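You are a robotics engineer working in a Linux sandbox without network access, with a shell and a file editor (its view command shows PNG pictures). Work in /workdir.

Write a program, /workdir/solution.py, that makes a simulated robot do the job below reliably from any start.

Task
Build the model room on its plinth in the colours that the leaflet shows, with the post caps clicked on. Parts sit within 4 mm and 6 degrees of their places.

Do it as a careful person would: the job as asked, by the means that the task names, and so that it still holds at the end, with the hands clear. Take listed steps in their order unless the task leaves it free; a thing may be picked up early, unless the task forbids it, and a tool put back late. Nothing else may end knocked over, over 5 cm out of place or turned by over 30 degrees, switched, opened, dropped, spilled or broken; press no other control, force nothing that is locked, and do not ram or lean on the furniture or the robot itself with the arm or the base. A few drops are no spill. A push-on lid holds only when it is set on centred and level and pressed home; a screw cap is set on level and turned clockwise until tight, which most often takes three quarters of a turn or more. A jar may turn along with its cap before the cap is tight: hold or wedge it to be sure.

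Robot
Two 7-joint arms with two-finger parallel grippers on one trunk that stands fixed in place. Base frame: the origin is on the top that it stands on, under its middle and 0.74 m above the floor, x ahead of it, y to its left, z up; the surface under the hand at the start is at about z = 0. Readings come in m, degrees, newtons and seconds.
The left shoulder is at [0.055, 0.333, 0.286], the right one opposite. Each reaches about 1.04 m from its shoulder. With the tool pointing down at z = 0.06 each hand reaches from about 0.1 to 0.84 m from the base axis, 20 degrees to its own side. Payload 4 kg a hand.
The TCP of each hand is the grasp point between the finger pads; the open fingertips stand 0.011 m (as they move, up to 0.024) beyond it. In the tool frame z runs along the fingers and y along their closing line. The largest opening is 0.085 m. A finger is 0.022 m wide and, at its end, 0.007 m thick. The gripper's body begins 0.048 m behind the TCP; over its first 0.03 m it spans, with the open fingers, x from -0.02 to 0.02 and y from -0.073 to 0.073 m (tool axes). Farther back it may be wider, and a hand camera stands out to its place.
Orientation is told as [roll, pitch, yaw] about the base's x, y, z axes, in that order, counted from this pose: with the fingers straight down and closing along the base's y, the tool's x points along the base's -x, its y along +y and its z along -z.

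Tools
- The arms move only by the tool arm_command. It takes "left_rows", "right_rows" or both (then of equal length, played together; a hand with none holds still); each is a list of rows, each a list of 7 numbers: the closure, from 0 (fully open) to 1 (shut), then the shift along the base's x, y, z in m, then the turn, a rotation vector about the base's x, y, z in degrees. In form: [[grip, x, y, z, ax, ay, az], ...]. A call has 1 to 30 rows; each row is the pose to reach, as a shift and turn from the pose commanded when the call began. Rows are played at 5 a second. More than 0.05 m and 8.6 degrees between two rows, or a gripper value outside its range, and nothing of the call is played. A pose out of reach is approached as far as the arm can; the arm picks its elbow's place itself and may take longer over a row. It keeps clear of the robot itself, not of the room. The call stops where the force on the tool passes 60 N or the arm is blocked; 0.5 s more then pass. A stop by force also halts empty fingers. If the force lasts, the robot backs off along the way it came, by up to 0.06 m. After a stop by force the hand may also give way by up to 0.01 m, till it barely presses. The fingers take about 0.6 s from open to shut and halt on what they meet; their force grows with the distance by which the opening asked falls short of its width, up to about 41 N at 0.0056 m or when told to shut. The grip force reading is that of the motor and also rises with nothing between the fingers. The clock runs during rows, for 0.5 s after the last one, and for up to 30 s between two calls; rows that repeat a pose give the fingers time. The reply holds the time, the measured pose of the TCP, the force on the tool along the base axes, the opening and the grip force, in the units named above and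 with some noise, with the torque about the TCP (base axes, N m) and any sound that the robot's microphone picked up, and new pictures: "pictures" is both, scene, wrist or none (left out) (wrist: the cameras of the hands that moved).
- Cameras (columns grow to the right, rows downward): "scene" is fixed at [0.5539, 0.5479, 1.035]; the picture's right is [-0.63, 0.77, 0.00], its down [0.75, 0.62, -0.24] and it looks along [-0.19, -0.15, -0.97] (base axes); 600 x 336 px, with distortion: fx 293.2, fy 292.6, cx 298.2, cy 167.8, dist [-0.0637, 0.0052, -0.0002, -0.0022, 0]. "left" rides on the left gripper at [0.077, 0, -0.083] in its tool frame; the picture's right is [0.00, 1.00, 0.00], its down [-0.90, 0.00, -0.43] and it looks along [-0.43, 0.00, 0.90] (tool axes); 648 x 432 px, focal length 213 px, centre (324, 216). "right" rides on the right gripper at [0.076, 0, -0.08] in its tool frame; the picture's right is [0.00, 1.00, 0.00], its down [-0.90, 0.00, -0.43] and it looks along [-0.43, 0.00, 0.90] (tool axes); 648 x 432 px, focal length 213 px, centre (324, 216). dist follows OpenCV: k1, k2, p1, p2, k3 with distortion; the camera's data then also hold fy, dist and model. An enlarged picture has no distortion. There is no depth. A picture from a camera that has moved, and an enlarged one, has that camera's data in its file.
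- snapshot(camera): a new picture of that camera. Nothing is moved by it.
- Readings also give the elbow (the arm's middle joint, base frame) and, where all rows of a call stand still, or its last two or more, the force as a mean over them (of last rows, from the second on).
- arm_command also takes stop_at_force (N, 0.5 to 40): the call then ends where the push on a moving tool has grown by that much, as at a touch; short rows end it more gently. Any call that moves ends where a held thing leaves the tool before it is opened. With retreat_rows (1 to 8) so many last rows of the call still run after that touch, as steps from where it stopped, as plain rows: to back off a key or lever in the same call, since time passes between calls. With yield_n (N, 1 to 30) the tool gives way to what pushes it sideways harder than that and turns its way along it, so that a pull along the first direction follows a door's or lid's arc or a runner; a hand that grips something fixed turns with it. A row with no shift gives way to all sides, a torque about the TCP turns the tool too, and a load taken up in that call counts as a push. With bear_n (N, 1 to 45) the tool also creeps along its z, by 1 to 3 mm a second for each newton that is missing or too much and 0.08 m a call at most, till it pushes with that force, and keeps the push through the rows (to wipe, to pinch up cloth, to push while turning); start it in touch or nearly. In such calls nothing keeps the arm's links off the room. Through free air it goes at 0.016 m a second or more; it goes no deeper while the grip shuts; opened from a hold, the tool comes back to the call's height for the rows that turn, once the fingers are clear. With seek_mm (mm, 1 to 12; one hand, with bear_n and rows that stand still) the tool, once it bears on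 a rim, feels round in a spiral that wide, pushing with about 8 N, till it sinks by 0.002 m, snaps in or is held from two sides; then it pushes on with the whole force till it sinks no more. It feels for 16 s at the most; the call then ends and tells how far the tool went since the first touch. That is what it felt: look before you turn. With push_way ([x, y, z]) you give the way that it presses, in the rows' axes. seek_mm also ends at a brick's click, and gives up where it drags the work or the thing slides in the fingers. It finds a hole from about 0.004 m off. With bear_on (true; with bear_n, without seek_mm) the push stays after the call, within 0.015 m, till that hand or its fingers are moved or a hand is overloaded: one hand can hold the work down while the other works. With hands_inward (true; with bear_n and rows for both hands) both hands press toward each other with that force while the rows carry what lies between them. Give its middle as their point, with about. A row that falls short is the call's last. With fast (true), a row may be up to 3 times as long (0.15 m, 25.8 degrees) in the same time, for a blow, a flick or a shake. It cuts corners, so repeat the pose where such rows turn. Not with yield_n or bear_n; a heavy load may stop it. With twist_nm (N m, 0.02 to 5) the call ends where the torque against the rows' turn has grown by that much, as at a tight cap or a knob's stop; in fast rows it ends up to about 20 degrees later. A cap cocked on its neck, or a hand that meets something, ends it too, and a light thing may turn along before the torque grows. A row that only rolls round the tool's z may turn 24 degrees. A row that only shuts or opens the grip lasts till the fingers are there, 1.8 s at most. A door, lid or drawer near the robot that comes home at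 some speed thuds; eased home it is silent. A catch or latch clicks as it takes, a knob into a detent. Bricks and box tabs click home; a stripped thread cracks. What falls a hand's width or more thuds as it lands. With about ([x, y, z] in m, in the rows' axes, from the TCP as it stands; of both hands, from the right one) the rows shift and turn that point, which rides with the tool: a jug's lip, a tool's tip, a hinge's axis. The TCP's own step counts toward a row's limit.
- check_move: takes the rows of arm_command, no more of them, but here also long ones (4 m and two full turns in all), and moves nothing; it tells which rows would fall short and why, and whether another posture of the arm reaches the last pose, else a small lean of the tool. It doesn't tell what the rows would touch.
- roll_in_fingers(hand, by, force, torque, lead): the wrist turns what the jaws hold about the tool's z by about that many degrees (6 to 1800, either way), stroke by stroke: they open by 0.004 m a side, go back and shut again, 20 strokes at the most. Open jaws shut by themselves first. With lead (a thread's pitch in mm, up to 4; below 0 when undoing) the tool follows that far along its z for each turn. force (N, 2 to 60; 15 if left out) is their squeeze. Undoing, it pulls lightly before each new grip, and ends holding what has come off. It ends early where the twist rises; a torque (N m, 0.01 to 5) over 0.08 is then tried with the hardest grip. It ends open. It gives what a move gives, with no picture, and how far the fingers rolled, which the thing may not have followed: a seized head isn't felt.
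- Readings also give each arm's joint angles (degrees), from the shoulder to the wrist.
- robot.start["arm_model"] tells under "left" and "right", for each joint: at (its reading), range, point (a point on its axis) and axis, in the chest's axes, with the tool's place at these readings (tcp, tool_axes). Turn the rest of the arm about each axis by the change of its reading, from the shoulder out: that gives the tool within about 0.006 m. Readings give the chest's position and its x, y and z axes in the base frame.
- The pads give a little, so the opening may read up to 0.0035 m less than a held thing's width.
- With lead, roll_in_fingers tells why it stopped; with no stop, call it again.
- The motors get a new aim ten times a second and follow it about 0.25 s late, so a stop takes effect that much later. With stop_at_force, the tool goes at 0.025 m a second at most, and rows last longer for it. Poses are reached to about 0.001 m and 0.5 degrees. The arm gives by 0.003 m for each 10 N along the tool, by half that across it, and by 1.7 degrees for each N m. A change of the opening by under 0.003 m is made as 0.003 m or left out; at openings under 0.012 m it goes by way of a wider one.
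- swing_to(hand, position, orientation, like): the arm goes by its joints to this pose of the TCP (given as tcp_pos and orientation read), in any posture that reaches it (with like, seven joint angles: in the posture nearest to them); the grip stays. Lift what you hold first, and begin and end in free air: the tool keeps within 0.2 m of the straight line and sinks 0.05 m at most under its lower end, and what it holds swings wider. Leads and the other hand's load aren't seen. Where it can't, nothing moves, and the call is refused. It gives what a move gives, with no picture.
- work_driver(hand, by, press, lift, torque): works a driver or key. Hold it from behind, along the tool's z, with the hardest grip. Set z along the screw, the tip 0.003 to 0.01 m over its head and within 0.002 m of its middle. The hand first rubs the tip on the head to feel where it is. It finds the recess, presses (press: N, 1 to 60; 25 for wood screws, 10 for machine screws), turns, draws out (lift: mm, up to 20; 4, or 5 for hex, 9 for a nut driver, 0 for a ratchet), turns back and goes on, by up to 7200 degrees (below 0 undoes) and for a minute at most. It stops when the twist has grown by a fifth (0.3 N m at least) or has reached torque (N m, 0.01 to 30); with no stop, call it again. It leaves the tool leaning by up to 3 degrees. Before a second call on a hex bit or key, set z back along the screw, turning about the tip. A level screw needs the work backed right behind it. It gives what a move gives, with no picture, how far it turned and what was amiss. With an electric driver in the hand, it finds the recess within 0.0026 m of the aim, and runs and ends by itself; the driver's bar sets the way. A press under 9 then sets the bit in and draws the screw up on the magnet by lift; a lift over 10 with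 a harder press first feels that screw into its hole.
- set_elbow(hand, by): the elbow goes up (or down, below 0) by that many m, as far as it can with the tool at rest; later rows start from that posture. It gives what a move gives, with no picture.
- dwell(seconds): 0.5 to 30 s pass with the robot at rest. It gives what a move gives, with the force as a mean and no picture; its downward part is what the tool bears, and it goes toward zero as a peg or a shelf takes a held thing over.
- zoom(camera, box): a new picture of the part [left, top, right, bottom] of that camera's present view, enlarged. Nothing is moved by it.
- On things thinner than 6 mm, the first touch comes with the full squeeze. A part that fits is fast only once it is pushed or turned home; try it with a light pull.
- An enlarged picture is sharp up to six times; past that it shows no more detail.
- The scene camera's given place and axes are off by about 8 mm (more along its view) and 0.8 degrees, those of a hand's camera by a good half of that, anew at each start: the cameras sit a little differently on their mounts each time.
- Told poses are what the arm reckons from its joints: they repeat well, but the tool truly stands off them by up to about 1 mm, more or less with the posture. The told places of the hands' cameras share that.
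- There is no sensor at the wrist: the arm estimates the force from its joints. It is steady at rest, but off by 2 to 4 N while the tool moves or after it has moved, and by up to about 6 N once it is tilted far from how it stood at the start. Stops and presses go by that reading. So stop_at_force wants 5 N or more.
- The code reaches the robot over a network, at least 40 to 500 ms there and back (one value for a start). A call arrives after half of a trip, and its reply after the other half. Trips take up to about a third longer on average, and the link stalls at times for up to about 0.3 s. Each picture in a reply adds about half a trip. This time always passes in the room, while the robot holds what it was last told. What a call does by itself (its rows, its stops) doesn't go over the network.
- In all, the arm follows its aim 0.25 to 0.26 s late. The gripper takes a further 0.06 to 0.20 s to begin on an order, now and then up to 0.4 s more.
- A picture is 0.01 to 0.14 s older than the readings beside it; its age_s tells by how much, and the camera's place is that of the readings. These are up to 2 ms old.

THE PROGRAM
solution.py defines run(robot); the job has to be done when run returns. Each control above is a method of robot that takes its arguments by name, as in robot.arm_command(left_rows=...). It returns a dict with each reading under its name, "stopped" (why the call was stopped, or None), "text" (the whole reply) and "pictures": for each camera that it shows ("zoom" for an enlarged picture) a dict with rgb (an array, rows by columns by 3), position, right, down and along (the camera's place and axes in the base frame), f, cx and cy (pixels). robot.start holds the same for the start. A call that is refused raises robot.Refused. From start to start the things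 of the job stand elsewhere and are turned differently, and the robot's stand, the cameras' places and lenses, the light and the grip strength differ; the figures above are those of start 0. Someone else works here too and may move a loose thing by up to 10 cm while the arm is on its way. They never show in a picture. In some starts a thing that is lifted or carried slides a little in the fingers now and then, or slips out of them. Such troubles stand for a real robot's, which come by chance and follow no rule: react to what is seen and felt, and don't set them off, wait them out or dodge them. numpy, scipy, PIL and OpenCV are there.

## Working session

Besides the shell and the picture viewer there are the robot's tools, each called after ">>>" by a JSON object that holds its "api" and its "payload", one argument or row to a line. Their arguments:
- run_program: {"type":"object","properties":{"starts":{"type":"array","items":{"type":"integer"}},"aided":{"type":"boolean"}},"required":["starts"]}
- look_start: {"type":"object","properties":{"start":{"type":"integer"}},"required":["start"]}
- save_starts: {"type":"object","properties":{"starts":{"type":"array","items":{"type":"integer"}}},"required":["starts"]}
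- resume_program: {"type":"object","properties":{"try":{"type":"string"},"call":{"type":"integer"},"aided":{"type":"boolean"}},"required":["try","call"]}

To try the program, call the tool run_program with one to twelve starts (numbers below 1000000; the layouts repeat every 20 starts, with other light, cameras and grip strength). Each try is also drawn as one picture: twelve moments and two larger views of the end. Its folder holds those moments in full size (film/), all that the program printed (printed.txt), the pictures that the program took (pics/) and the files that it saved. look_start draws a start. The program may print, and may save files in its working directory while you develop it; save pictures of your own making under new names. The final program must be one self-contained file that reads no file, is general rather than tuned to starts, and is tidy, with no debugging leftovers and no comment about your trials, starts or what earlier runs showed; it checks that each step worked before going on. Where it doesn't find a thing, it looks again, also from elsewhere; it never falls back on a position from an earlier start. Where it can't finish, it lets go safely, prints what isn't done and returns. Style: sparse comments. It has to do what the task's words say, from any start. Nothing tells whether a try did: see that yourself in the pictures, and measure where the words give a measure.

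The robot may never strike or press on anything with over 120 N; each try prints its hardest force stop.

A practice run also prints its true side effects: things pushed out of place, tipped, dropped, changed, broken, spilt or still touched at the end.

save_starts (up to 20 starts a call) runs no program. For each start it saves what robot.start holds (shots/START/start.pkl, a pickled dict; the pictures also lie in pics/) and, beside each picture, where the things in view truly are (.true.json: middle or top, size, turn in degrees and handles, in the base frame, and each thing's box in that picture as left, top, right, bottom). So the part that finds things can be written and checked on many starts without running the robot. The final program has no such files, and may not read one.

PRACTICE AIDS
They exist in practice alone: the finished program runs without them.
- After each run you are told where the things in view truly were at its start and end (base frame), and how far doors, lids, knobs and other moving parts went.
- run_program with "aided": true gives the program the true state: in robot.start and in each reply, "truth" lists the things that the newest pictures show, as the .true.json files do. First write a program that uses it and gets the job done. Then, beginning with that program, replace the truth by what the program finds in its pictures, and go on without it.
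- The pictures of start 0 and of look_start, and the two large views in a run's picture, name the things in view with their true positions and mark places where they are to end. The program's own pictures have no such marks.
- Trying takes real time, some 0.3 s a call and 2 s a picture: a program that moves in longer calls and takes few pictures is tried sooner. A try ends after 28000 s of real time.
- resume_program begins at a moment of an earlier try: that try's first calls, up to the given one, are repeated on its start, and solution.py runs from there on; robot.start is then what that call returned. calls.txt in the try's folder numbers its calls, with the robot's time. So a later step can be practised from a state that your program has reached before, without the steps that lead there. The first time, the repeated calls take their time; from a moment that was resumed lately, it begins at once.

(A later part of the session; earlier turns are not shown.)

```bash
cd /workdir && cat dev/src/p7*
```

```text
# ---------------------------------------------------------------- building

ASIDES = [frame(np.array([x, y, 0]) * MM) for x, y in ((0, 0), (0, 0), (0, 0.6), (0, -0.6), (0.8, 0), (-0.8, 0))]


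def posts_of(target):
    """The names of the posts that a part at this place of the plinth goes between or onto."""
    return [name for name, shape, T in STEPS if shape is POST and np.linalg.norm((T - target)[:2, 3]) < 0.08]


def entry_height(shape, target):
    """How far over its seat a part first meets what it goes into."""
    if shape is POST:
        return TENON
    return POST_TOP + (shape is CAP) * PEG.size[2] + shape.size[2] / 2 - target[2, 3]


Thing = collections.namedtuple('Thing', 'shape pose')


class Builder(Bench):
    def __init__(self, robot):
        super().__init__(robot)
        self.shunned = []
        self.station = self.grasped = self.lost = self.lent = self.released = None
        self.tops = {name: np.r_[T[:2, 3], POST_TOP] for name, shape, T in STEPS if shape is POST}

    def seat(self, shape, target):
        """Where a part ends and where it enters, with the posts standing as they were seen."""
        seat = self.plinth @ target
        entry = shifted(seat, entry_height(shape, target) * Z)
        if shape is not POST:
            tops = [apply(self.plinth, self.tops[name]) for name in posts_of(target)]
            entry[:2, 3] = np.mean(tops, 0)[:2]
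            if shape is CAP:
                seat[:2, 3] = entry[:2, 3]
            else:
                entry[:3, :3] = turn(Z, (heading(tops[1] - tops[0]) - heading(seat[:3, 0]) + 90) % 180 - 90) @ seat[:3, :3]
        return seat, entry

    def best_setting(self, shape, target, tool, width):
        """Cost, flip and height of release for putting a part in its place with the tool at this pose on it."""
        seat = self.seat(shape, target)[0]
        room, best = self.room().around(seat[:3, 3]), (np.inf, None, 0)
        for flip in shape.flips[::2 if shape is CAP else 1]:
            T = seat @ flip @ tool
            if T[2, 2] < -0.6 and abs(T[2, 1]) < 0.2:
                for early in (0, 0.008, 0.016, 0.024, 0.034) if shape.size[0] > 0.1 else (0,):
                    if early / 0.02 < best[0]:
                        cost = room.strain(self.arm, shifted(T, early * Z), width + 8 * MM, rises=(0, 0.015, 0.04, 0.07))
                        best = min(best, (cost + early / 0.02, flip, early), key=lambda option: option[0])
        return best

    def rank(self, fit):
        """Low for a part that is best taken next: well seen, and in the model's way."""
        return np.interp(apart(fit.pose, self.plinth[:3, 3]), (0.1, 0.14, 0.38, 0.6), (-1, 0, 0, 0.8)) - fit.quality

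    def locate(self, shape):
        """A loose part of this shape, freshly seen from close by; one that got lost on the way comes first."""
        for again in range(4):
            tried, fits = [], sorted(self.loose + self.leads, key=self.rank)
            known = [fit for fit in fits if fit.shape is shape or (fit.shape.colour == shape.colour and fit.quality < 0.7)]
            if again and shape.kind in PANELS:
                known += [fit for fit in fits if fit.shape.kind in PANELS and fit.quality > 0.55]
            for place in [self.lost] * (self.lost is not None) + [fit.pose[:3, 3] for fit in known]:
                if len(tried) < 4 and all(np.linalg.norm((place - p)[:2]) > 0.06 for p in tried):
                    tried.append(place)
                    self.inspect(place, LOOKOUT + 0.07 * (again % 2))
                    self.lost = None
                    near = [thing for thing in self.loose
                            if thing.shape is shape and thing.quality > 0.65 and apart(thing.pose, place) < 0.08]
                    if near:
                        return max(near, key=lambda thing: thing.quality - 3 * apart(thing.pose, place))
            if not any(thing.shape is shape and thing.quality > 0.65 for thing in self.loose) or again:
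                self.sweep()
        raise Trouble(f'no {shape.colour} {shape.kind} was found')

    def drag(self, T, shift, force):
        """Presses with the shut fingers at this pose and slides what lies under them."""
        arm = self.arm
        arm.opening = 0.0
        self.travel(shifted(T, 0.018 * Z))
        if arm.touch(shifted(T, -0.008 * Z)):
            arm.move(arm.aim, shifted(arm.aim, shift), step=0.005, bear_n=force, push_way=[0, 0, -1])
        arm.move(shifted(arm.aim, 0.04 * Z), step=0.01)

    def pull_plinth(self):
        """Slides the plinth outward where it stands too near the arm to be worked on."""
        clutter = self.clutter()
        for _ in range(4):
            self.station = self.plinth
            shift, room = choose_shift(self.arm, self.plinth, clutter, self.loose), self.room()
            if np.linalg.norm(shift) < 0.016:
                return
            spots = [self.plinth[:3, 3] + DECK * Z + ahead * unit(shift) for ahead in (0.075, 0.06, 0.04)]
            cost, T = cheapest((cost + 0.3 * i, T) for i, spot in enumerate(spots) for cost, T in [choose_touch(self.arm, room, spot)])
            if cost == np.inf:
                raise Trouble('the plinth is out of reach')
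            self.drag(T, shift, 20)
            self.plinth = shifted(self.plinth, shift)
            self.find_plinth()

    def plinth_strayed(self):
        return gap(self.plinth, self.station)[0] > 0.015

    def pick(self, thing, pose, grip, opening, spread=None):
        """Closes the fingers on a part, after a last look at it."""
        arm, shape = self.arm, thing.shape
        T = pose @ grip.tool
        way = approach(T)
        overlap = (apply(pose, shape.skin) @ way).max() - (apply(T, arm.skin(opening)[0]) @ way).min()
        rise = overlap + 0.012
        arm.opening = opening
        self.travel(shifted(T, rise * way))
        self.shunned.append(T)
        view = self.look(outline(shape, pose, 0.012))
        if spread is None:
            upright = np.abs(pose[2, :3]) > 0.7
            spread = leeway(np.where(upright, 0.5, 4), np.where(upright & (shape is not CAP), 3, 0.3))
        fit = Fit(shape, pose, [view], spread, self.screens(thing) + self.stands + PLINTH.boxes.at(self.plinth), (6, 4) + FINE)
        if fit.count > 15 and (fit.quality < 0.4 or gap(fit.pose, pose)[0] > 2 * spread[:3].max()):
            raise Trouble(f'the {shape.kind} is not where it was')
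        T = fit.pose @ grip.tool
        arm.reach(shifted(T, rise * way))
        if arm.touch(T) and gap(arm.pose, T)[0] > np.clip(overlap - 4 * MM, 2 * MM, 8 * MM):
            arm.move(shifted(arm.aim, rise * way))
            raise Trouble(f'the fingers met something beside the {shape.kind}')
        if abs(arm.grip() - grip.width + 1 * MM) > 3 * MM:
            arm.open(opening)
            arm.move(shifted(arm.aim, rise * way))
            raise Trouble(f'the fingers did not close on the {shape.kind}')
        self.shunned.pop()
        self.grasped = inv(arm.pose) @ fit.pose
        self.held = shape, self.grasped

    def meeting(self, roll=0):
        """The helper's pose when a part changes hands: level, and pointing at the working arm's side."""
        side = np.sign(self.arm.shoulder[1])
        return frame((self.arm.shoulder[0] + 0.32, 0.1 * side, 0.28), turn(Y, roll) @ axes(-side * X, side * Y))

    def best_handover(self, shape, tool, width):
        """Cost, helper's pose and helper's grip for passing on a part that is held with the tool at this pose on it."""
        options, width_there = [], shape.size[1] + 0.03
        for roll in range(-135, 136, 45):
            H = self.meeting(roll)
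            hand = Room((finger_boxes(width_there) + palm_boxes(width_there) + self.helper.rigid).at(H))
            for grip in helper_grips(shape) if self.helper.ease(H) > 5 else ():
                T = H @ inv(grip) @ tool
                if T[2, 2] < -0.6:
                    options.append((hand.strain(self.arm, T, width + 0.016), H, grip))
        return cheapest(options)

    def hand_over(self):
        """Passes the part to the helper, which turns it upright."""
        arm, helper, shape = self.arm, self.helper, self.held[0]
        cost, H, grip = (*self.best_handover(shape, inv(self.held[1]), arm.width), None)[:3]
        if cost == np.inf:
            raise Trouble(f'the {shape.kind} cannot be passed on')
        self.travel(H @ inv(grip) @ inv(self.held[1]))
        helper.opening = shape.size[1] + 0.03
        self.travel(H @ frame(-0.1 * Z), helper)
        self.measure_hold([self.look(outline(shape, arm.pose @ self.held[1], 0.014))])
        H = arm.pose @ self.held[1] @ grip
        helper.reach(H @ frame(-0.04 * Z))
        helper.feel(H, 7)
        if abs(helper.grip() - shape.size[1] + 1 * MM) > 3 * MM:
            helper.open(WIDE_OPEN / 2 + 0.01)
            raise Trouble(f'the other hand did not get the {shape.kind}')
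        self.lent, self.held = (shape, inv(helper.pose) @ arm.pose @ self.held[1]), None
        arm.open(arm.width + 0.014)
        arm.reach(shifted(arm.aim, 0.08 * approach(arm.aim)), step=0.02)

    def take_back(self, target):
        helper, (shape, hold) = self.helper, self.lent
        helper.reach(self.meeting())
        self.other_hand = helper.front() + helper.rigid.at(helper.pose)
        thing = Thing(shape, helper.pose @ hold)
        plan = self.plan_grip(thing, lambda grip: self.best_setting(shape, target, grip.tool, grip.width)[0])
        if not plan:
            raise Trouble(f'the {shape.kind} cannot be taken back')
        self.pick(thing, *plan[1:], leeway((4, 2, 6), (1, 4, 2)) if shape is not POST else leeway((4, 2, 6), (1, 4, 1)))
        helper.open(helper.width + 0.02)

    def withdraw_helper(self):
        helper = self.helper
        self.lent, self.other_hand = None, Boxes()
        if helper.aim[2, 2] > -0.5:
            helper.open(helper.width + 0.02)
            helper.move(helper.aim @ frame(-0.09 * Z), step=0.02)
        self.park(helper)

    def best_rest(self, tool, width):
        """Cost and tool pose for setting a cap down on the plinth's floor: nearly upright, or else squarely on its side."""
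        room, options = self.room().around(self.plinth[:3, 3]), []
        cap, fingers = apply(inv(tool), CAP.skin), self.arm.skin(width)[0]
        for yaw, pitch, spot in itertools.product(range(0, 360, 30), range(-66, 67, 4), (0.015, 0.04)):
            R = tool_down(yaw, pitch)
            tilt = angle(R @ tool[2, :3], Z)
            if tilt < 32 or 85 < tilt < 91:
                place = apply(self.plinth, np.array([spot, -spot, DECK])) - R @ inv(tool)[:3, 3] * (1, 1, 0)
                height = max(0.5 * MM - (cap @ R[2]).min(), 2 * MM - (fingers @ R[2]).min())
                options.append(((tilt / 20) ** 2 if tilt < 32 else 9, frame(place + height * Z, R)))
        best = np.inf, None
        for cost, T in sorted(options, key=lambda option: option[0]):
            if cost < best[0]:
                best = cheapest([best, (cost + room.strain(self.arm, T, width + 8 * MM), T)])
        return best

    def set_down(self):
        arm = self.arm
        cost, T = self.best_rest(inv(self.held[1]), arm.width)
        if cost == np.inf:
            raise Trouble('the cap cannot be set down')
        self.travel(shifted(T, 0.02 * Z))
        arm.feel(T, 7)
        self.lost = (arm.pose @ self.held[1])[:3, 3]
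        self.let_go()

    def measure_hold(self, views, height=None):
        """Finds how the part sits in the fingers now; it may have slid or swivelled. A touch tells its height."""
        shape, tool = self.held[0], self.arm.pose
        pose, closing = tool @ self.grasped, np.abs(self.grasped[1, :3]) > 0.7
        if height is not None:
            pose[2, 3] = height
        upright, pads = np.abs(pose[2, :3]) > 0.7, self.arm.tip() - 0.011 * tool[:3, 2]
        slack = 0.7 if shape.kind in GROOVED else 1.5
        spread = leeway(np.where(closing, 1, np.where(upright, 2 * slack if height is None else 0.3, slack)), np.where(closing, 4, 0.4))
        fits = []
        for slides, swivels, enough in (((0, 4, 8, 13), (0, -5, 5, -12, 12), 0.65),
                                        ((0, 8, 16), (0, -10, 10, -22, 22, -32, 32, -44, 44), 0.42)):
            for slid, swivel in itertools.product(slides if height is None else (0,), swivels):
                start = turned(shifted(pose, -slid * MM * Z), turn(tool[:3, 1], swivel), pads)
                fits.append(Fit(shape, start, views, spread, self.structure() + self.other_hand, (4,) + FINE,
                                pivot=apply(inv(start), pads)))
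            fit = max(fits, key=lambda fit: fit.match - np.dot(gap(fit.pose, pose), (6, 0.004)))
            if fit.match > (0.8 if shape.kind in PANELS else enough):
                self.held = shape, inv(tool) @ fit.pose
                return fit
        raise Askew(f'the {shape.kind} has shifted too far in the fingers')

    def measure_pegs(self, names, views, held=Boxes()):
        """Finds the tops of the posts, which may lean in their sockets."""
        for name in names:
            guess = self.plinth @ frame(self.tops[name])
            fit = Fit(PEG, guess, views, leeway((2, 2, 0.1), 0.01), self.screens(name) + held, (4,) + FINE)
            if fit.score > 0.55 and fit.count > 20:
                self.tops[name] = apply(inv(self.plinth), fit.pose[:3, 3])

    def measure_all(self, target, detail, height=None):
        """Looks at the held part and its place together; False if the plinth is not where it was."""
        shape, hold = self.held
        whole = np.vstack([outline(shape, self.arm.pose @ hold, 0.014), outline(PLINTH, self.plinth, 0)])
        views = [self.look(whole), self.look(detail)]
        self.measure_hold(views, height)
        held = shape.boxes.at(self.arm.pose @ self.held[1]).grown(0.5 * MM)
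        if not self.track_plinth(views, held=held):
            return False
        if shape is not POST:
            self.measure_pegs(posts_of(target), views, held)
        return True

    def tool_poses(self, target, flip):
        """The tool with the held part at its seat and at its entry."""
        return [T @ flip @ inv(self.held[1]) for T in self.seat(self.held[0], target)]

    def hover(self, target, flip):
        """Where the held part waits to go in: a panel or rail over the floor, against which its ends show well."""
        entry, shape = self.tool_poses(target, flip)[1], self.held[0]
        if shape.kind not in GROOVED:
            return shifted(entry, (0.028 if shape is CAP else 0.02) * Z)
        inward = self.plinth[:3, :3] @ unit(target[:3, 3] * (-1, -1, 0))
        options = [shifted(entry, 0.028 * Z + aside * inward) for aside in (0.045, 0.03, 0)]
        return max(options, key=lambda T: self.arm.ease(T) > 2)

    def line_up(self, target, flip):
        """Holds the part ready to go in, going by pictures that show both it and its entry."""
        arm, shape = self.arm, self.held[0]
        for _ in range(6):
            self.travel(self.hover(target, flip))
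            seen = np.vstack([outline(shape, T, 0.014) for T in (arm.pose @ self.held[1], self.seat(shape, target)[1])])
            if shape.kind in GROOVED:
                ahead = (seen - arm.pose[:3, 3]) @ unit(arm.pose[:3, 0] * (1, 1, 0))
                seen = seen[ahead > np.median(ahead)]
            if not self.measure_all(target, seen):
                self.find_plinth()
                continue
            distance, degrees = gap(self.hover(target, flip), arm.pose)
            if distance < 8 * MM and degrees < 2.5:
                return
        raise Trouble(f'the {shape.kind} could not be lined up')

    def plant(self, target, flip):
        """Stands the post beside its socket, where it can be measured best, and feels it in from there."""
        arm = self.arm
        entry = self.tool_poses(target, flip)[1]
        beside = shifted(entry, -4 * MM * unit(entry[:3, 0] * (1, 1, 0)))
        arm.reach(shifted(beside, 0.014 * Z))
        if not arm.touch(shifted(beside, -0.03 * Z)):
            return False
        rim = (self.seat(POST, target)[1] @ flip @ inv(self.grasped))[2, 3]
        if arm.pose[2, 3] > rim - 5 * MM:
            rim, foot = arm.pose[2, 3], self.plinth @ shifted(target, (DECK + 0.01 - target[2, 3]) * Z)
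            if not self.measure_all(target, outline(CAP, foot, 0.012), target[2, 3] + TENON):
                return False
            entry = self.tool_poses(target, flip)[1]
            arm.move(shifted(arm.aim, 0.009 * Z), shifted(entry, 0.006 * Z), shifted(entry, 0.002 * Z), step=0.004)
        arm.seek()
        return rim - arm.pose[2, 3] > 0.009

    def slide_in(self, target, flip, early):
        """Lowers a panel or rail down the grooves; False if it catches."""
        seat, entry = self.tool_poses(target, flip)
        total = entry[2, 3] - seat[2, 3]
        depths = np.r_[-0.016, -0.011, 0.005, 0.011, 0.017, np.arange(0.032, total - early - 0.01, 0.02)]
        depths = np.r_[depths, total - (early or np.arange(0.006, -0.012, -0.004))]
        poses = [blend(entry, seat, np.clip(depth / total, 0, 1)) for depth in depths]
        poses = [shifted(T, (entry[2, 3] - depth - T[2, 3]) * Z) for T, depth in zip(poses, depths)]
        self.arm.reach(poses[0])
        self.arm.sink(poses[1:])
        return self.arm.pose[2, 3] - seat[2, 3] < early + 0.014

    def set_on(self, target, flip):
        """Lowers a cap onto its peg; False if it stands on top of the peg or meets nothing."""
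        seat, entry = self.tool_poses(target, flip)
        self.arm.reach(shifted(entry, 0.016 * Z))
        heights = np.r_[0.019, np.arange(0.008, -0.012, -0.003)]
        return not self.arm.sink([shifted(seat, height * Z) for height in heights]) and self.arm.pose[2, 3] < seat[2, 3] + 5 * MM

    def let_go(self):
        arm = self.arm
        arm.open(arm.width + 9 * MM)
        self.held = None
        arm.move(shifted(arm.aim, 0.045 * approach(arm.aim)), step=0.015)

    def put(self, target):
        """Lowers the held part into its place and lets go; tells whether it was let go before it was home."""
        arm, shape = self.arm, self.held[0]
        for aside in ASIDES:
            cost, flip, early = self.best_setting(shape, target, inv(self.held[1]), arm.width)
            if cost == np.inf:
                raise Trouble(f'the hand has no room to put the {shape.kind} in')
            self.line_up(target, flip)
            flip = flip @ aside
            if self.plant(target, flip) if shape is POST else (
                    self.set_on(target, flip) if shape is CAP else self.slide_in(target, flip, early)):
                self.let_go()
                return early > 0
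            arm.move(shifted(arm.aim, (self.tool_poses(target, flip)[1][2, 3] + 0.02 - arm.aim[2, 3]) * Z), step=0.008)
        raise Askew(f'the {shape.kind} would not go in')

    def survey(self):
        """Views of the model from three sides."""
        region = np.vstack([outline(PLINTH, shifted(self.plinth, z * Z), 0) for z in (0, 0.16)])
        views = self.circle(self.plinth[:3, 3], region)
        if not self.track_plinth(views):
            self.find_plinth()
            views = self.circle(self.plinth[:3, 3], None)
        return views

    def find_in_place(self, name, shape, target, views):
        """The part's pose on the plinth, if it is at its place or straight over it."""
        seat, screens = self.plinth @ target, self.screens(name) + PLINTH.boxes.at(self.plinth)
        if shape is CAP:
            heights = (0, 0.005)
        else:
            heights = (0, 0.008) if shape is POST else np.arange(0, 0.05, 0.008)
        fits = [Fit(shape, shifted(seat, h * Z), views, leeway((2, 2, 4), 3), screens, (5,) + FINE) for h in heights]
        fit = max(fits, key=lambda fit: fit.quality - 3 * gap(fit.pose, seat)[0])
        pose = inv(self.plinth) @ fit.pose
        off, tilt = np.linalg.norm((pose - target)[:2, 3]), angle(pose[:3, 2], Z)
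        if fit.quality > 0.55 and off < (6 if shape is CAP else 3) * MM and tilt < 12:
            return pose
        if shape is POST:
            peg = Fit(PEG, self.plinth @ frame(self.tops[name]), views, leeway((2, 2, 1), 0.01), screens, (4,) + FINE)
            if peg.score > 0.7 and peg.count > 30 and abs(peg.pose[2, 3] - POST_TOP) < 2 * MM:
                return target
        return None

    def press_home(self, shape, target, pose):
        """Pushes a part down with the shut fingers; tells how much too high it is then."""
        arm = self.arm
        home, top = (apply(self.plinth @ T, shape.size / 2 * Z) for T in (target, pose))
        cost, T = choose_touch(arm, self.room().around(home), home)
        if cost == np.inf:
            raise Trouble(f'the hand has no room to press the {shape.kind} home')
        T = shifted(T, (top - home) * (1, 1, 0))
        arm.opening = 0.0
        self.travel(shifted(T, (top[2] - home[2] + 0.014) * Z))
        if not arm.touch(shifted(T, -0.007 * Z)):
            raise Trouble(f'the fingers did not meet the {shape.kind}')
        if shape is CAP and arm.tip()[2] - home[2] > 5 * MM:
            return arm.tip()[2] - home[2]
        return arm.press(50 if shape is CAP else 12, home) - home[2]

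    def plan_grip(self, thing, *purposes):
        """A grip for the first purpose that has one; if need be, one that leaves it to touch to find what is in the way."""
        for tray_height, purpose in itertools.product((TRAY, BARE_TRAY, 0.0), purposes):
            room = self.room(thing, wary=tray_height > 0).around(thing.pose[:3, 3], tray_height)
            plan = choose_grip(self.arm, room, thing.shape, thing.pose, purpose, self.shunned)
            if plan:
                return plan
        return None

    def take_up(self, shape, target):
        """Lifts a loose part: so that it can go straight to its place, or else so that it can be turned."""
        def straight(grip):
            return self.best_setting(shape, target, grip.tool, grip.width)[0]

        def turning(grip):
            return (self.best_rest(grip.tool, grip.width) if shape is CAP else self.best_handover(shape, grip.tool, grip.width))[0]

        first = self.locate(shape)
        others = [thing for thing in self.loose if thing.shape is shape and thing is not first and thing.quality > 0.9]
        for thing in [first] + sorted(others, key=self.rank):
            plan = self.plan_grip(thing, straight, turning)
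            if plan:
                break
        else:
            raise Trouble(f'the hand has no room to take the {shape.kind}')
        self.pick(thing, *plan[1:])
        self.loose.remove(thing)
        self.arm.move(shifted(self.arm.aim, 0.028 * Z), step=0.01)

    def fetch(self, shape, target):
        """Ends with a part in the hand, held so that it can be put in its place."""
        for _ in range(4):
            if self.helper.holding:
                self.take_back(target)
                self.withdraw_helper()
            if not self.held:
                if self.plinth_strayed():
                    self.sweep()
                    self.pull_plinth()
                self.take_up(shape, target)
            if self.best_setting(shape, target, inv(self.held[1]), self.arm.width)[0] < np.inf:
                return
            if self.plinth_strayed():
                raise Askew(f'the plinth has moved to where the {shape.kind} cannot go in')
            self.set_down() if shape is CAP else self.hand_over()
        raise Trouble(f'the {shape.kind} could not be turned')

    def settle(self, name, shape, target, early):
        """Checks a part that was let go, and pushes it home where it needs that."""
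        views = self.survey()
        pose = self.find_in_place(name, shape, target, views)
        if pose is None:
            self.released = None
            raise Trouble(f'the {shape.kind} is not in its place')
        if shape is CAP or (shape is not POST and (early or pose[2, 3] - target[2, 3] > 1.5 * MM)):
            proud = self.press_home(shape, target, pose)
            if shape is CAP and proud < 2.5 * MM and not self.link.clicks:
                self.press_home(shape, target, target)
            if proud > 2.5 * MM and not (shape is CAP and self.link.clicks):
                self.released = None
                raise Trouble(f'the {shape.kind} does not go home')
        self.built[name] = shape, target
        if shape is not CAP:
            self.measure_pegs([post for post in self.tops if post in self.built], views)

    def do(self, name, shape, target):
        if self.released is None:
            self.fetch(shape, target)
            self.link.clicks = 0
            self.released = self.put(target)
            self.lost = apply(self.plinth, target[:3, 3])
        self.settle(name, shape, target, self.released)
        self.released = self.lost = None

    def put_aside(self, arm):
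        """Lays what the hand holds on a bare patch of table."""
        spots = level_grid(self.plinth[:3, 3], 0.46, 0.02, 0).reshape(-1, 3)
        spots = np.array([p for p in spots if 0.27 < self.arm.radius(p) < 0.62 and 0.27 < arm.radius(p) < 0.7
                          and min(other.radius(p) for other in (self.arm, self.helper) if other is not arm) > 0.42])
        space = np.minimum(cKDTree(self.clutter()).query(spots)[0], PLINTH.boxes.at(self.plinth).distance(spots))
        spot = spots[np.argmax(np.minimum(space, 0.13) - 0.05 * np.linalg.norm(spots - arm.aim[:3, 3], axis=1))]
        T = frame(spot + 0.03 * Z, tool_down(arm.azimuth(spot) + 180))
        self.travel(shifted(T, 0.29 * Z), arm)
        arm.reach(shifted(T, 0.14 * Z))
        arm.sink([shifted(T, height * Z) for height in np.arange(0.135, 0, -0.004)])
        arm.open(WIDE_OPEN)
        self.held, self.lent, self.lost, self.other_hand = None, None, spot, Boxes()
        arm.reach(shifted(T, 0.2 * Z))

    def recover(self, afresh):
        """After a trouble: notes where a dropped part may be and lifts the hands clear; afresh, it empties them too."""
        arm, helper = self.arm, self.helper
        if self.held and not arm.holding:
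            self.lost, self.held = arm.pose[:3, 3], None
        if self.lent and not helper.holding and not self.held:
            self.lost = helper.pose[:3, 3]
        if self.held or not helper.holding:
            self.withdraw_helper()
        if not self.held:
            arm.open(arm.width + 9 * MM)
        arm.move(shifted(arm.aim, np.clip(LOOKOUT - arm.aim[2, 3], 0.03 * (arm.aim[2, 3] < 0.36), 1) * Z), step=0.02)
        if afresh and helper.holding:
            self.park(arm)
            self.put_aside(helper)
            self.park(helper)
        elif afresh and self.held:
            self.put_aside(arm)
        if afresh and any(apart(thing.pose, self.plinth[:3, 3]) < 0.14 for thing in self.loose):
            self.inspect(self.plinth[:3, 3])

    def persist(self, name, step, attempts):
        """Tries a step until it works; False if it never does."""
        trouble = None
        for attempt in range(attempts):
            try:
                if trouble:
                    self.recover(isinstance(trouble, Askew) or attempt % 3 == 0)
                step()
                return True
            except Trouble as fresh:
                trouble = fresh
                print(f'{name}: {trouble}')
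        return False

    def check(self):
        """Looks the model over, rights caps that lean, and forgets what is not in its place."""
        for last in (False, False, True):
            views = self.survey()
            poses = {name: self.find_in_place(name, shape, target, views) if shape.kind in ('wall', 'cap') else target
                     for name, (shape, target) in self.built.items()}
            leaning = [name for name, pose in poses.items()
                       if pose is not None and self.built[name][0] is CAP and gap(pose, self.built[name][1])[0] > 3 * MM]
            if last or not leaning:
                self.built = {name: part for name, part in self.built.items() if poses[name] is not None}
                return
            for name in leaning:
                self.press_home(*self.built[name], poses[name])

    def leave(self):
        if self.held or self.helper.holding:
            self.recover(True)
        for arm in (self.helper, self.arm):
            self.park(arm)


def run(robot):
    job = Builder(robot)
    if job.persist('looking round', job.set_up, 3):
        job.persist('plinth', job.pull_plinth, 2)
        for step in STEPS:
            if not job.persist(step[0], functools.partial(job.do, *step), 12):
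                break
        job.persist('last check', job.check, 2)
    job.persist('hands', job.leave, 3)
    missing = [name for name, _, _ in STEPS if name not in job.built]
    print('Not done: ' + ', '.join(missing) if missing else 'The model room is built.')
```

```bash
cd /workdir && cat dev/src/p6* dev/src/p4*
```

```text
# ---------------------------------------------------------------- looking round the table

LOOKOUT = 0.205
BORDER = Boxes.spans((-95, 95, 61, 95, 0, 22), (-95, -61, -95, 95, 0, 22), (87, 95, -95, 95, 0, 22), (-95, 95, -95, -87, 0, 22))
ON_TABLE = leeway((25, 25, 0.4), (0.05, 0.05, 8))
FINE = (3, 2, 1.2, 1.2)


def outline(shape, pose, margin):
    return Boxes((0, 0, 0), shape.size / 2 + margin).at(pose).corners()[0]


def level_grid(middle, reach, step, height):
    ticks = np.arange(-reach, reach, step)
    return np.stack(np.meshgrid(ticks + middle[0], ticks + middle[1], [height]), -1)[:, :, 0]


def levelled(pose):
    """The pose, turned so that its axis nearest to the vertical is vertical."""
    axis = pose[:3, np.abs(pose[2, :3]).argmax()]
    return turned(pose, swing(axis, Z * np.sign(axis[2])), pose[:3, 3])


class Bench:
    """The arms, and what is known of the plinth and the parts."""

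    def __init__(self, robot):
        self.link = Link(robot)
        self.arm, self.helper = Arm(self.link, 'left'), Arm(self.link, 'right')
        self.columns = sum((Boxes(arm.shoulder * (1, 1, 0.5), (0.06, 0.025, 0.2), turn(Z, a))
                            for arm in (self.arm, self.helper) for a in range(0, 180, 45)), Boxes())
        self.plinth = None
        self.built, self.loose, self.leads = {}, [], []
        self.stands, self.other_hand, self.trays = Boxes(), Boxes(), ()
        self.held, self.sweeps, self.overview = None, 0, []

    def look(self, points=None, arm=None):
        arm = arm or self.arm
        if points is None:
            picture = self.link.call('snapshot', camera=arm.side)['pictures'][arm.side]
        else:
            picture = self.link.call('zoom', camera=arm.side, box=arm.camera.frame_box(arm.pose, points))['pictures']['zoom']
        return View(picture, arm.camera, arm.front())

    def structure(self, without=None):
        return sum((shape.boxes.at(self.plinth @ T) for name, (shape, T) in self.built.items() if name != without), Boxes())

    def screens(self, without=None, quality=0.0):
        """All known things but the plinth and one loose or built part."""
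        return sum((thing.shape.boxes.at(thing.pose) for thing in self.loose if thing is not without and thing.quality > quality),
                   self.structure(without) + self.other_hand)

    def room(self, without=None, wary=True):
        boxes = self.columns + self.stands + TRUNK if wary else self.columns
        if self.plinth is not None:
            boxes = boxes + PLINTH.boxes.at(self.plinth) + self.screens(without, 0.0 if wary else 0.8)
        return Room(boxes, cKDTree(self.trays) if len(self.trays) else None)

    def travel(self, goal, arm=None):
        """Up, across at the lowest clear height, and down to the goal."""
        arm = arm or self.arm
        if arm.twisted() and self.helper.aim[2, 2] < -0.5 and gap(arm.aim, goal)[0] > 0.012:
            arm.untwist()
        start, winding = arm.aim, arm.winding(arm.aim, goal)
        distance, degrees = gap(start, goal)
        if distance < 0.012 and degrees < 6:
            return arm.reach(goal)
        points = np.vstack([skin[::2] for skin in arm.skin(max(arm.opening, arm.width))])
        if self.held and arm is self.arm:
            part = apply(self.held[1], self.held[0].skin)
            points = np.vstack([points, part, part - 0.015 * goal[2, :3]])
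        height, room = max(start[2, 3], goal[2, 3]), self.room()
        route = arm.route(*(shifted(T, (height - T[2, 3]) * Z) for T in (start, goal)), winding)
        lift, floor = 0.0, 0.08 if np.linalg.norm((start - goal)[:2, 3]) > 0.06 else 0.03
        for T in route:
            low = apply(T, points)
            low = low[low[:, 2] < min(low[:, 2].min() + 0.15, 0.2)]
            while len(low) and lift < 0.3 and (low[:, 2].min() + lift < floor or room.distance(low + lift * Z) < 0.012):
                lift += 0.01
        route = [shifted(T, lift * Z) for T in route]
        arm.move(shifted(start, (height + lift - start[2, 3]) * Z), *route, goal)
        arm.stuck = np.any(np.greater(gap(arm.pose, goal), (5 * MM, 3)))
        if arm.stuck:
            raise Trouble(f'the {arm.side} hand did not get where it was sent')
        arm.raise_elbow()

    def vantage(self, place, yaw, height=LOOKOUT):
        """The hand over the place, or as near to that as it can be; at yaw 0 the camera is on the far side."""
        arm = self.arm
        out = arm.azimuth(place)
        p = arm.shoulder * (1, 1, 0) + np.clip(arm.radius(place), 0.22, 0.64) * bearing(out) + height * Z
        return frame(kept_off(p, np.zeros(3), 0.15), tool_down(out + 180 + yaw))

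    def circle(self, place, points, yaws=(-115, 0, 115), height=LOOKOUT):
        """Views of the points from several sides."""
        views, roll = [], self.arm.posture(self.arm.aim)[2]
        for yaw in sorted(yaws, reverse=roll < 0):
            self.travel(self.vantage(place, yaw, height))
            views.append(self.look(points))
        return views

    def park(self, arm):
        yaw = np.clip(-arm.posture(arm.aim)[2], -120, 120)
        self.travel(frame(arm.shoulder * (1, 1, 0) + (0.3, 0, 0.33), tool_down(180 + yaw)), arm)

    def spot_plinth(self):
        """A first idea of where the plinth is."""
        pictures, arms = self.link.robot.start['pictures'], (self.arm, self.helper)
        views = [View(pictures[arm.side], arm.camera, arm.front()) for arm in arms]
        views.append(View(pictures['scene'], Camera(pictures['scene'])))
        for out in (0, 30, -30, None):
            guesses = [guess for view in views for guess in plinth_guesses(view) if guess[0] > 0.64]
            if guesses:
                return max(guesses, key=lambda guess: guess[0])[1]
            for arm in arms if out is not None else ():
                self.travel(frame(arm.shoulder * (1, 1, 0) + 0.34 * bearing(out) + 0.3 * Z, tool_down(out + 180)), arm)
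            views = [self.look(arm=arm) for arm in arms]
        raise Trouble('the plinth is nowhere in sight')

    def set_up(self):
        """Picks the working arm, finds its camera's true place and colour cast on the plinth, and surveys the table."""
        place = self.spot_plinth()[:3, 3]
        self.arm, self.helper = sorted((self.arm, self.helper), key=lambda arm: arm.radius(place))
        self.park(self.helper)
        for _ in range(4):
            self.travel(self.vantage(place, np.clip(-self.arm.posture(self.arm.aim)[2], -90, 90), 0.27))
            guesses = plinth_guesses(self.look())
            if not guesses:
                continue
            place = guesses[0][1][:3, 3]
            views = self.circle(place, outline(PLINTH, guesses[0][1], 0.02), (-135, -45, 45, 135))
            fit = Fit(PLINTH, guesses[0][1], views, ON_TABLE, reach=(16, 12, 9, 7, 5) + FINE, camera=self.arm.camera)
            if fit.score > 0.75:
                break
            self.arm.camera.error = np.eye(4)
        else:
            raise Trouble('the plinth could not be measured')
        self.plinth = fit.pose
        balance_on_plinth(views, self.plinth)
        self.sweep(views)

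    def sweep(self, plinth_views=()):
        """Looks over the table, each time from other places, and notes where parts seem to be."""
        arm, centre = self.arm, self.plinth[:3, 3]
        span, outward = (54, 80, 45, 100)[self.sweeps % 4], 0.04 * (self.sweeps % 3)
        ends = np.clip(arm.azimuth(centre) + np.array([-span, span]), *sorted((-72 * arm.mirror, 110 * arm.mirror)))
        ends = sorted(ends, key=lambda out: abs(out - arm.azimuth(arm.aim[:3, 3])))
        self.sweeps += 1
        self.overview = []
        for i, out in enumerate(np.linspace(*ends, 1 + round(np.ptp(ends) / 18))):
            radius = max(arm.radius(centre), 0.25) + (0.09 + outward) * (i % 2 == self.sweeps % 2)
            self.travel(self.vantage(arm.shoulder + radius * bearing(out), 0, 0.26))
            self.overview.append(self.look())
        if plinth_views:
            self.plinth = Fit(PLINTH, self.plinth, plinth_views + self.overview, ON_TABLE, reach=FINE, camera=arm.camera).pose
        self.leads = [fit for fit in self.detect(self.overview, centre, 0.5)
                      if fit.quality > 0.25 and 0.09 < arm.radius(fit.pose[:3, 3]) < 0.8 and fit.pose[0, 3] > -0.1
                      and apart(self.helper.aim, fit.pose[:3, 3]) > 0.2]
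        for lead in self.leads:
            fresh = all(gap(lead.pose, thing.pose)[0] > 0.02 for thing in self.loose)
            if fresh and lead.quality > 0.75 and self.plausible(lead) and not self.over_plinth(lead):
                self.loose.append(lead)

    def clutter(self):
        """Points round the plinth where the last sweep did not show bare table, or where a part lies."""
        cells, plinth = level_grid(self.plinth[:3, 3], 0.52, 4 * MM, 0), PLINTH.boxes.at(self.plinth)
        taken = share_seen(self.overview, 'table', cells, self.screens() + plinth) < 0.3
        cells = cells[ndimage.binary_opening(taken, np.ones((3, 3)))]
        parts = [apply(thing.pose, thing.shape.skin) * (1, 1, 0) for thing in self.loose]
        points = np.vstack([cells[plinth.distance(cells) > 0.012], *parts])
        return points[plinth.distance(points) > 5 * MM]

    def detect(self, views, centre, radius, hints=()):
        """Fits for all that looks like a loose part, best first."""
        known = self.structure()
        shapes = [shape for shape in PARTS if shape is GREY or any(shape is s and name not in self.built for name, s, _ in STEPS)]
        hull = Hull(views, {shape.colour for shape in shapes}, centre, radius, BORDER.at(self.plinth) + known)
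        known += PLINTH.boxes.at(self.plinth)
        things = candidates(hull, shapes) + [[(hint.shape, hint.pose)] for hint in hints if hint.shape in shapes]
        fits = sorted((best_fit(guesses, views, known) for guesses in things), key=lambda fit: -fit.quality)
        kept = []
        for fit in fits:
            taken = sum((other.shape.boxes.at(other.pose) for other in kept), known)
            clearance = taken.distance(apply(fit.pose, fit.shape.skin))
            separate = np.mean(clearance < 1 * MM) < 0.45 and np.mean(clearance < -1.5 * MM) < 0.12
            twin = fit.shape.kind in PANELS and any(other.shape is fit.shape and gap(other.pose, fit.pose)[0] < 0.1 for other in kept)
            if separate and not twin and (fit.shape is not CAP or taken.distance(fit.pose[None, :3, 3]) > 3 * MM):
                kept.append(fit)
        return kept

    def inspect(self, place, height=LOOKOUT):
        """A close look at the parts round a place."""
        region = np.array([(x, y, z) for x in (-0.11, 0.11) for y in (-0.11, 0.11) for z in (0, 0.1)]) + place * (1, 1, 0)
        views = self.circle(place, region, height=height)
        self.track_plinth(views, needed=False)
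        hints = [thing for thing in self.loose + self.leads if apart(thing.pose, place) < 0.1]
        found = [fit for fit in self.detect(views, place, 0.17, hints)
                 if fit.quality > 0.4 and (apart(fit.pose, place) < 0.1 or not self.over_plinth(fit))]
        self.loose = [thing for thing in self.loose if thing not in hints
                      and all(gap(thing.pose, fit.pose)[0] > 0.02 for fit in found)] + found
        for i, thing in enumerate(self.loose):
            if thing in found:
                self.loose[i] = self.refine(thing, views)
        self.loose = [thing for thing in self.loose if self.plausible(thing)
                      and thing.quality > max({CAP: 0.7, GREY: 0}.get(thing.shape, 0.55), 0.7 * self.over_plinth(thing))]
        doubtful = [fit for fit in hints + found if fit not in self.leads and not self.over_plinth(fit)]
        self.leads = [lead for lead in self.leads + doubtful
                      if apart(lead.pose, place) > 0.04 and all(gap(lead.pose, thing.pose)[0] > 0.02 for thing in self.loose)]
        self.note_stands()
        cells = level_grid(place, 0.1, 2 * MM, TRAY)
        tray = ndimage.uniform_filter(share_seen(views, 'tray', cells, self.screens()), 3) > 0.6
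        self.trays = cells[ndimage.binary_opening(tray, np.ones((4, 4)))][:, :2]

    def note_stands(self):
        """The block that the posts stand in is hard to see, but their row shows where it is."""
        feet = [thing.pose[:3, 3] * (1, 1, 0) for thing in self.loose if thing.shape is POST and thing.pose[2, 2] > 0.99]
        for foot, other in itertools.product(feet, feet + list(self.stands.centre * (1, 1, 0))):
            if abs(np.linalg.norm(other - foot) - 0.054) < 3 * MM and self.stands.distance(foot[None]) > 5 * MM:
                self.stands += Boxes.spans((-26, 26, -19, 19, 0, 27)).at(frame(foot, turn(Z, heading(other - foot))))

    def plausible(self, thing):
        """Whether the part is outside the robot and has anything to bear it up; if not, it was only seen by mistake."""
        points = apply(thing.pose, thing.shape.skin)
        borne = points[:, 2].min() < 0.034 or self.screens(thing).distance(points).min() < 3 * MM
        return borne and (self.columns + TRUNK).distance(thing.pose[None, :3, 3]) > 0

    def over_plinth(self, thing):
        """There the model's own white edges may pass for a part."""
        return np.abs(apply(inv(self.plinth), thing.pose[:3, 3])[:2]).max() < 0.1

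    def refine(self, thing, views):
        """The part's pose with its neighbours taken into account; level, if that fits as well."""
        screens, shape = self.screens(thing) + PLINTH.boxes.at(self.plinth), thing.shape
        guesses = cap_guesses(thing.pose[:3, 3]) if shape is CAP else [thing.pose]
        free = max((Fit(shape, T, views, leeway(8, 15), screens) for T in guesses),
                   key=lambda fit: fit.quality - angle(fit.pose[:3, 2], Z) / 1000)
        flat = frame(free.pose[:3, 3]) if shape is CAP else levelled(free.pose)
        level = Fit(shape, flat, views, leeway(5, np.where(np.abs(flat[2, :3]) > 0.9, 5, 0.05)), screens, (5,) + FINE)
        return level if level.quality > free.quality - (0.025 if shape is CAP else 0.18) else free

    def track_plinth(self, views, needed=True, held=Boxes()):
        """Follows the plinth, which is loose; True if it is where it was thought to be."""
        fit = Fit(PLINTH, self.plinth, views, ON_TABLE, self.screens() + held, (7, 5) + FINE)
        if fit.score > 0.5 and fit.count > 60:
            if needed or gap(fit.pose, self.plinth)[0] > 2 * MM:
                self.plinth = fit.pose
            return True
        return False

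    def find_plinth(self):
        """Looks for a plinth that has moved, with what stands on it."""
        was = self.plinth
        near = sorted(itertools.product((0, -0.025, 0.025), (0, -0.025, 0.025), (0, -16, 16, -32, 32)), key=np.linalg.norm)
        for yaw, height in ((0, 0.3), (90, 0.33), (-90, 0.33)):
            self.travel(self.vantage(was[:3, 3], yaw, height))
            view = self.look()
            held = self.held[0].boxes.at(self.arm.pose @ self.held[1]) if self.held else Boxes()
            seeds = [was] + [T @ frame(R=turn(Z, a)) for _, T in plinth_guesses(view)[:5] for a in range(0, 360, 90)]
            for x, y, degrees in near:
                for seed in (T for T in seeds if gap(T, was)[0] < 0.25):
                    guess = shifted(seed, (x, y, 0)) @ frame(R=turn(Z, degrees))
                    for reach in ((14, 10, 7, 5, 3), (5,) + FINE):
                        fit = Fit(PLINTH, guess, [view], ON_TABLE, self.structure().at(guess @ inv(was)) + held, reach)
                        guess = fit.pose
                    if fit.score > 0.7 and fit.count > 100 and self.corner_fits(fit.pose, [view], held):
                        self.plinth = fit.pose
                        return
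        raise Trouble('the plinth was not found again')

    def corner_fits(self, pose, views, held):
        """Whether the plinth shows its wide borders where this pose has them, not a quarter turn on."""
        poses = [pose @ frame(R=turn(Z, a)) for a in range(0, 360, 90)]
        scores = [Fit(PLINTH, T, views, ON_TABLE, self.structure().at(T @ inv(self.plinth)) + held, FINE).score for T in poses]
        return np.argmax(scores) == 0


# ---------------------------------------------------------------- the arms

class Link:
    """The robot with its latest readings."""

    def __init__(self, robot):
        self.robot, self.now, self.clicks = robot, dict(robot.start), 0

    def call(self, tool, **arguments):
        try:
            reply = getattr(self.robot, tool)(**arguments)
        except self.robot.Refused as refusal:
            raise Trouble(f'{tool} was refused: {refusal}') from refusal
        if 'left_tcp_pos' in reply:
            self.now = reply
        self.clicks += any(sound in str(reply.get('heard')) for sound in ('snap', 'click'))
        return reply


def split_pose(R):
    """Tool axes as a lean (a rotation vector) and a yaw."""
    lean = swing(-Z, R[:, 2])
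    return rotvec(lean), heading(lean.T @ R @ DOWN @ X)


def join_pose(lean, yaw):
    return turn(lean, np.linalg.norm(lean)) @ tool_down(yaw)


class Arm:
    def __init__(self, link, side):
        self.link, self.side, self.mirror = link, side, 1 if side == 'left' else -1
        start = link.robot.start
        model = start['arm_model'][side]
        joints = np.array(model['point']) + start['chest position']
        self.shoulder = np.array([*joints[0, :2], joints[1, 2]])
        self.upper, self.fore = np.linalg.norm(joints[3] - joints[1]), np.linalg.norm(joints[5] - joints[3])
        self.wrist = np.linalg.norm(np.array(model['tcp']) - model['point'][5])
        self.aim, self.settled, self.stuck = self.pose, 1, False
        self.opening, self.holding = WIDE_OPEN, False
        self.camera = Camera(start['pictures'][side], self.pose)
        self.rigid = wrist_boxes() + CAMERA_HOUSING.at(self.camera.mount)
        self.rigid_skin = self.rigid.skin(14 * MM)
        self.skins = {}

    def reading(self, name):
        return np.array(self.link.now[f'{self.side}_{name}'], float)

    @property
    def pose(self):
        R = Rotation.from_euler('xyz', self.reading('orientation'), degrees=True).as_matrix()
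        return frame(self.reading('tcp_pos'), R @ DOWN)

    @property
    def width(self):
        return float(self.reading('grip_width'))

    def front(self):
        """The fingers and the palm as they stand."""
        return (finger_boxes(self.width) + palm_boxes(self.width)).at(self.pose)

    def skin(self, opening):
        """Points on the fingers, and on the rest of the hand."""
        key = round(opening / MM)
        if key not in self.skins:
            self.skins[key] = (finger_boxes(key * MM).skin(4.5 * MM),
                               np.vstack([palm_boxes(key * MM).skin(10 * MM), self.rigid_skin]))
        return self.skins[key]

    def radius(self, p):
        return np.linalg.norm((p - self.shoulder)[:2])

    def azimuth(self, p):
        return heading(p - self.shoulder)

    def posture(self, T):
        """With the elbow up: the bend of the elbow and wrist, the last joint's angle and the elbow's place."""
        tool = T[:3, 2]
        reach = T[:3, 3] - self.wrist * tool - self.shoulder
        d = np.linalg.norm(reach)
        bend = np.degrees(np.arccos(np.clip((d * d - self.upper ** 2 - self.fore ** 2) / (2 * self.upper * self.fore), -1, 1)))
        rise = np.arccos(np.clip((d * d + self.upper ** 2 - self.fore ** 2) / (2 * d * self.upper), -1, 1))
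        hinge = unit(np.cross(Z, reach))
        elbow = self.upper * (np.cos(rise) * reach + np.sin(rise) * np.cross(reach, hinge)) / d
        forearm = unit(reach - elbow)
        axis = unit(np.cross(forearm, tool) + 0.25 * hinge)
        roll = np.degrees(np.arctan2(-axis @ T[:3, 0], -axis @ T[:3, 1]))
        return bend, angle(forearm, tool), roll, self.shoulder + elbow

    def ease(self, T):
        """Degrees left to the nearest joint limit; below 0 the pose is out of reach."""
        bend, flex, roll, _ = self.posture(T)
        return min(2 * (141.5 - bend), bend - 18, 112 - flex, 163 - abs(roll))

    def rows(self, poses):
        closure = 1.0 if self.holding else 1 - self.opening / WIDE_OPEN
        return [[float(v) for v in (closure, *(T[:3, 3] - self.aim[:3, 3]), *rotvec(T[:3, :3] @ self.aim[:3, :3].T))]
                for T in poses]

    def line(self, goals, step=0.04):
        return [T for a, b in zip([self.aim, *goals], goals) for T in steps(a, b, step)]

    def play(self, poses, **options):
        """Plays the poses; False where the arm was stopped."""
        while poses:
            count = 30
            for i, T in enumerate(poses[:30]):
                if gap(self.aim, T)[1] > 165:
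                    count = i
                    break
            batch, poses, begun = poses[:count], poses[count:], self.aim
            reply = self.link.call('arm_command', **{f'{self.side}_rows': self.rows(batch)}, pictures='none', **options)
            self.track(reply, begun, batch, 'bear_n' in options)
            if self.holding and (self.width < 3 * MM or 'left the tool' in str(reply['stopped'])):
                self.holding, self.opening = False, self.width
                raise Dropped('the part slipped out of the fingers')
            if reply['stopped']:
                return False
        return True

    def track(self, reply, begun, batch, pressing):
        """Keeps an estimate of the commanded pose, which the rows count from."""
        pose = self.pose
        if "row's line" in str(reply['stopped']):
            along = [blend(a, b, t) for a, b in zip([begun] + batch, batch) for t in np.linspace(0, 1, 21)]
            self.aim, self.settled = min(along, key=lambda T: np.linalg.norm(T[:3, 3] - pose[:3, 3])), 1
        elif reply['stopped'] or pressing or np.any(np.greater(gap(pose, batch[-1]), (4 * MM, 2))):
            self.aim, self.settled = pose, 0
        elif np.linalg.norm(self.reading('wrist_force')) > 5.5:
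            self.aim = batch[-1]
        else:
            self.settled += 1
            self.aim = blend(batch[-1], pose, max(0.25, 1 / self.settled))

    def move(self, *goals, step=0.04, **options):
        return self.play(self.line(goals, step), **options)

    def reach(self, *goals, step=0.04, **options):
        """Moves and makes sure that the hand got there."""
        if not self.move(*goals, step=step, **options) or np.any(np.greater(gap(self.pose, goals[-1]), (5 * MM, 3))):
            raise Trouble(f'the {self.side} hand did not get where it was sent')

    def feel(self, goal, force, step=0.004):
        """Moves slowly; False where it meets something first."""
        return self.move(goal, step=step, stop_at_force=force)

    def touch(self, goal):
        """Goes on to the goal; True where it comes to bear on something first. A stop may be false, so it is tested."""
        way = unit(goal[:3, 3] - self.aim[:3, 3])
        for _ in range(5):
            self.feel(goal, 7)
            stopped = self.pose
            if (goal - stopped)[:3, 3] @ way < 2 * MM:
                return False
            self.move(shifted(self.aim, 2 * MM * way))
            if (self.pose - stopped)[:3, 3] @ way < 1.2 * MM:
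                break
        return True

    def sink(self, goals):
        """Goes down by way of the goals; False once the hand lags, which shows a touch sooner than the force does."""
        lag = 0.0
        for i, goal in enumerate(goals):
            height, asked = self.pose[2, 3], self.aim[2, 3] - goal[2, 3]
            free = self.feel(goal, 9)
            lag += (i > 0) * (asked - height + self.pose[2, 3])
            if not free or lag > 1.3 * MM:
                return False
        return True

    def seek(self):
        self.play([self.aim] * 2, bear_n=12, seek_mm=3, push_way=[0, 0, -1])

    def tip(self):
        return apply(self.pose, fingertip(self.width) * Z)

    def press(self, force, over):
        """Pushes down from a touch, up to that force or a click, with the fingertips kept over a point.

        The arm gives sideways under load, so each step steers it back. Returns how high the fingertips stood at the end.
        """
        start, clicks = shifted(self.aim, (over - self.tip()) * (1, 1, 0)), self.link.clicks
        for _ in range(24):
            aside = np.clip(0.7 * (over - self.tip()), -MM, MM) + self.aim[:3, 3] - start[:3, 3]
            goal = shifted(start, np.r_[np.clip(aside[:2], -8 * MM, 8 * MM), self.aim[2, 3] - start[2, 3] - 2.5 * MM])
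            if not self.play([goal]):
                break
            self.aim = goal
            if self.link.clicks > clicks or self.reading('wrist_force')[2] > force:
                break
        height = self.tip()[2]
        self.move(start, shifted(start, 0.025 * Z), step=0.008)
        return height

    def open(self, opening):
        if self.holding or abs(opening - self.opening) > 2 * MM:
            self.opening, self.holding = min(opening, WIDE_OPEN), False
            self.play([self.aim])

    def grip(self):
        self.opening = 0.0
        self.play([self.aim])
        self.holding = self.width > 3 * MM
        return self.width

    def route(self, start, goal, winding):
        """A straight way that keeps off the arm's own column and the trunk, with the yaw wound the given way."""
        (lean0, yaw0), (lean1, yaw1) = split_pose(start[:3, :3]), split_pose(goal[:3, :3])
        twist = wrap(yaw1 - yaw0)
        twist -= winding * 360 * np.sign(twist)
        n = int(np.ceil(max(gap(start, goal)[0] / 0.036, np.hypot(twist, np.linalg.norm(lean1 - lean0)) / 7.6, 1)))
        poses = []
        for t in np.arange(1, n + 1) / n:
            p = start[:3, 3] + t * (goal[:3, 3] - start[:3, 3])
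            for axis, radius in ((self.shoulder, 0.27), (np.zeros(3), 0.15)):
                p = kept_off(p, axis, min(apart(start, axis), apart(goal, axis), radius))
            poses.append(frame(p, join_pose(lean0 + t * (lean1 - lean0), yaw0 + t * twist)))
        return poses

    def winding(self, start, goal):
        """0 or 1: the way round that keeps the last joint off its stop."""
        joint = self.reading('joint angles')[6] * self.mirror
        first = self.posture(start)[2]
        if abs(first) > 120 and abs(joint) > 100 and gap(start, self.aim)[1] < 30 and first * joint < 0:
            first -= 360 * np.sign(first)
        ends = []
        for winding in (0, 1):
            rolls = [first] + [self.posture(T)[2] for T in self.route(start, goal, winding)[::-3][::-1]]
            ends.append(abs(np.unwrap(rolls, period=360)[-1]))
        return int(ends[1] < ends[0])

    def sag(self):
        return self.posture(self.pose)[3][2] - self.reading('elbow')[2]

    def twisted(self):
        """Near its own column the arm may drift into a posture that runs a joint against its stop."""
        joints = self.reading('joint angles')
        flipped = joints[1] < -20 and abs(joints[0] * self.mirror + self.azimuth(self.aim[:3, 3])) > 90
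        return self.stuck or flipped or abs(joints[0]) > 150 or self.sag() > 0.12

    def untwist(self):
        """Swings back to the usual posture, high up and with the upper arm upright, where the hand hardly has to move."""
        self.stuck = False
        self.move(shifted(self.aim, max(0.0, 0.35 - self.aim[2, 3]) * Z))
        for out in (np.clip(self.azimuth(self.aim[:3, 3]), -15, 15), 35 * self.mirror):
            wrist = self.shoulder + 0.305 * bearing(out) + 0.375 * Z
            goal = frame(wrist + self.wrist * self.aim[:3, 2], self.aim[:3, :3])
            roll = self.posture(goal)[2]
            goal = turned(goal, turn(Z, roll - np.clip(roll, -120, 120)), wrist)
            self.move(*self.route(self.aim, goal, self.winding(self.aim, goal)))
            bend, flex, roll, _ = self.posture(goal)
            with contextlib.suppress(Trouble):
                self.link.call('swing_to', hand=self.side, position=goal[:3, 3].tolist(),
                               orientation=Rotation.from_matrix(goal[:3, :3] @ DOWN).as_euler('xyz', degrees=True).tolist(),
                               like=np.array([-out * self.mirror, 0, 0, bend, 0, flex, roll * self.mirror]).tolist())
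                self.aim, self.settled = self.pose, 0
                return

    def raise_elbow(self):
        if self.sag() > 0.05:
            self.link.call('set_elbow', hand=self.side, by=float(self.sag()))
            self.settled = 0
```

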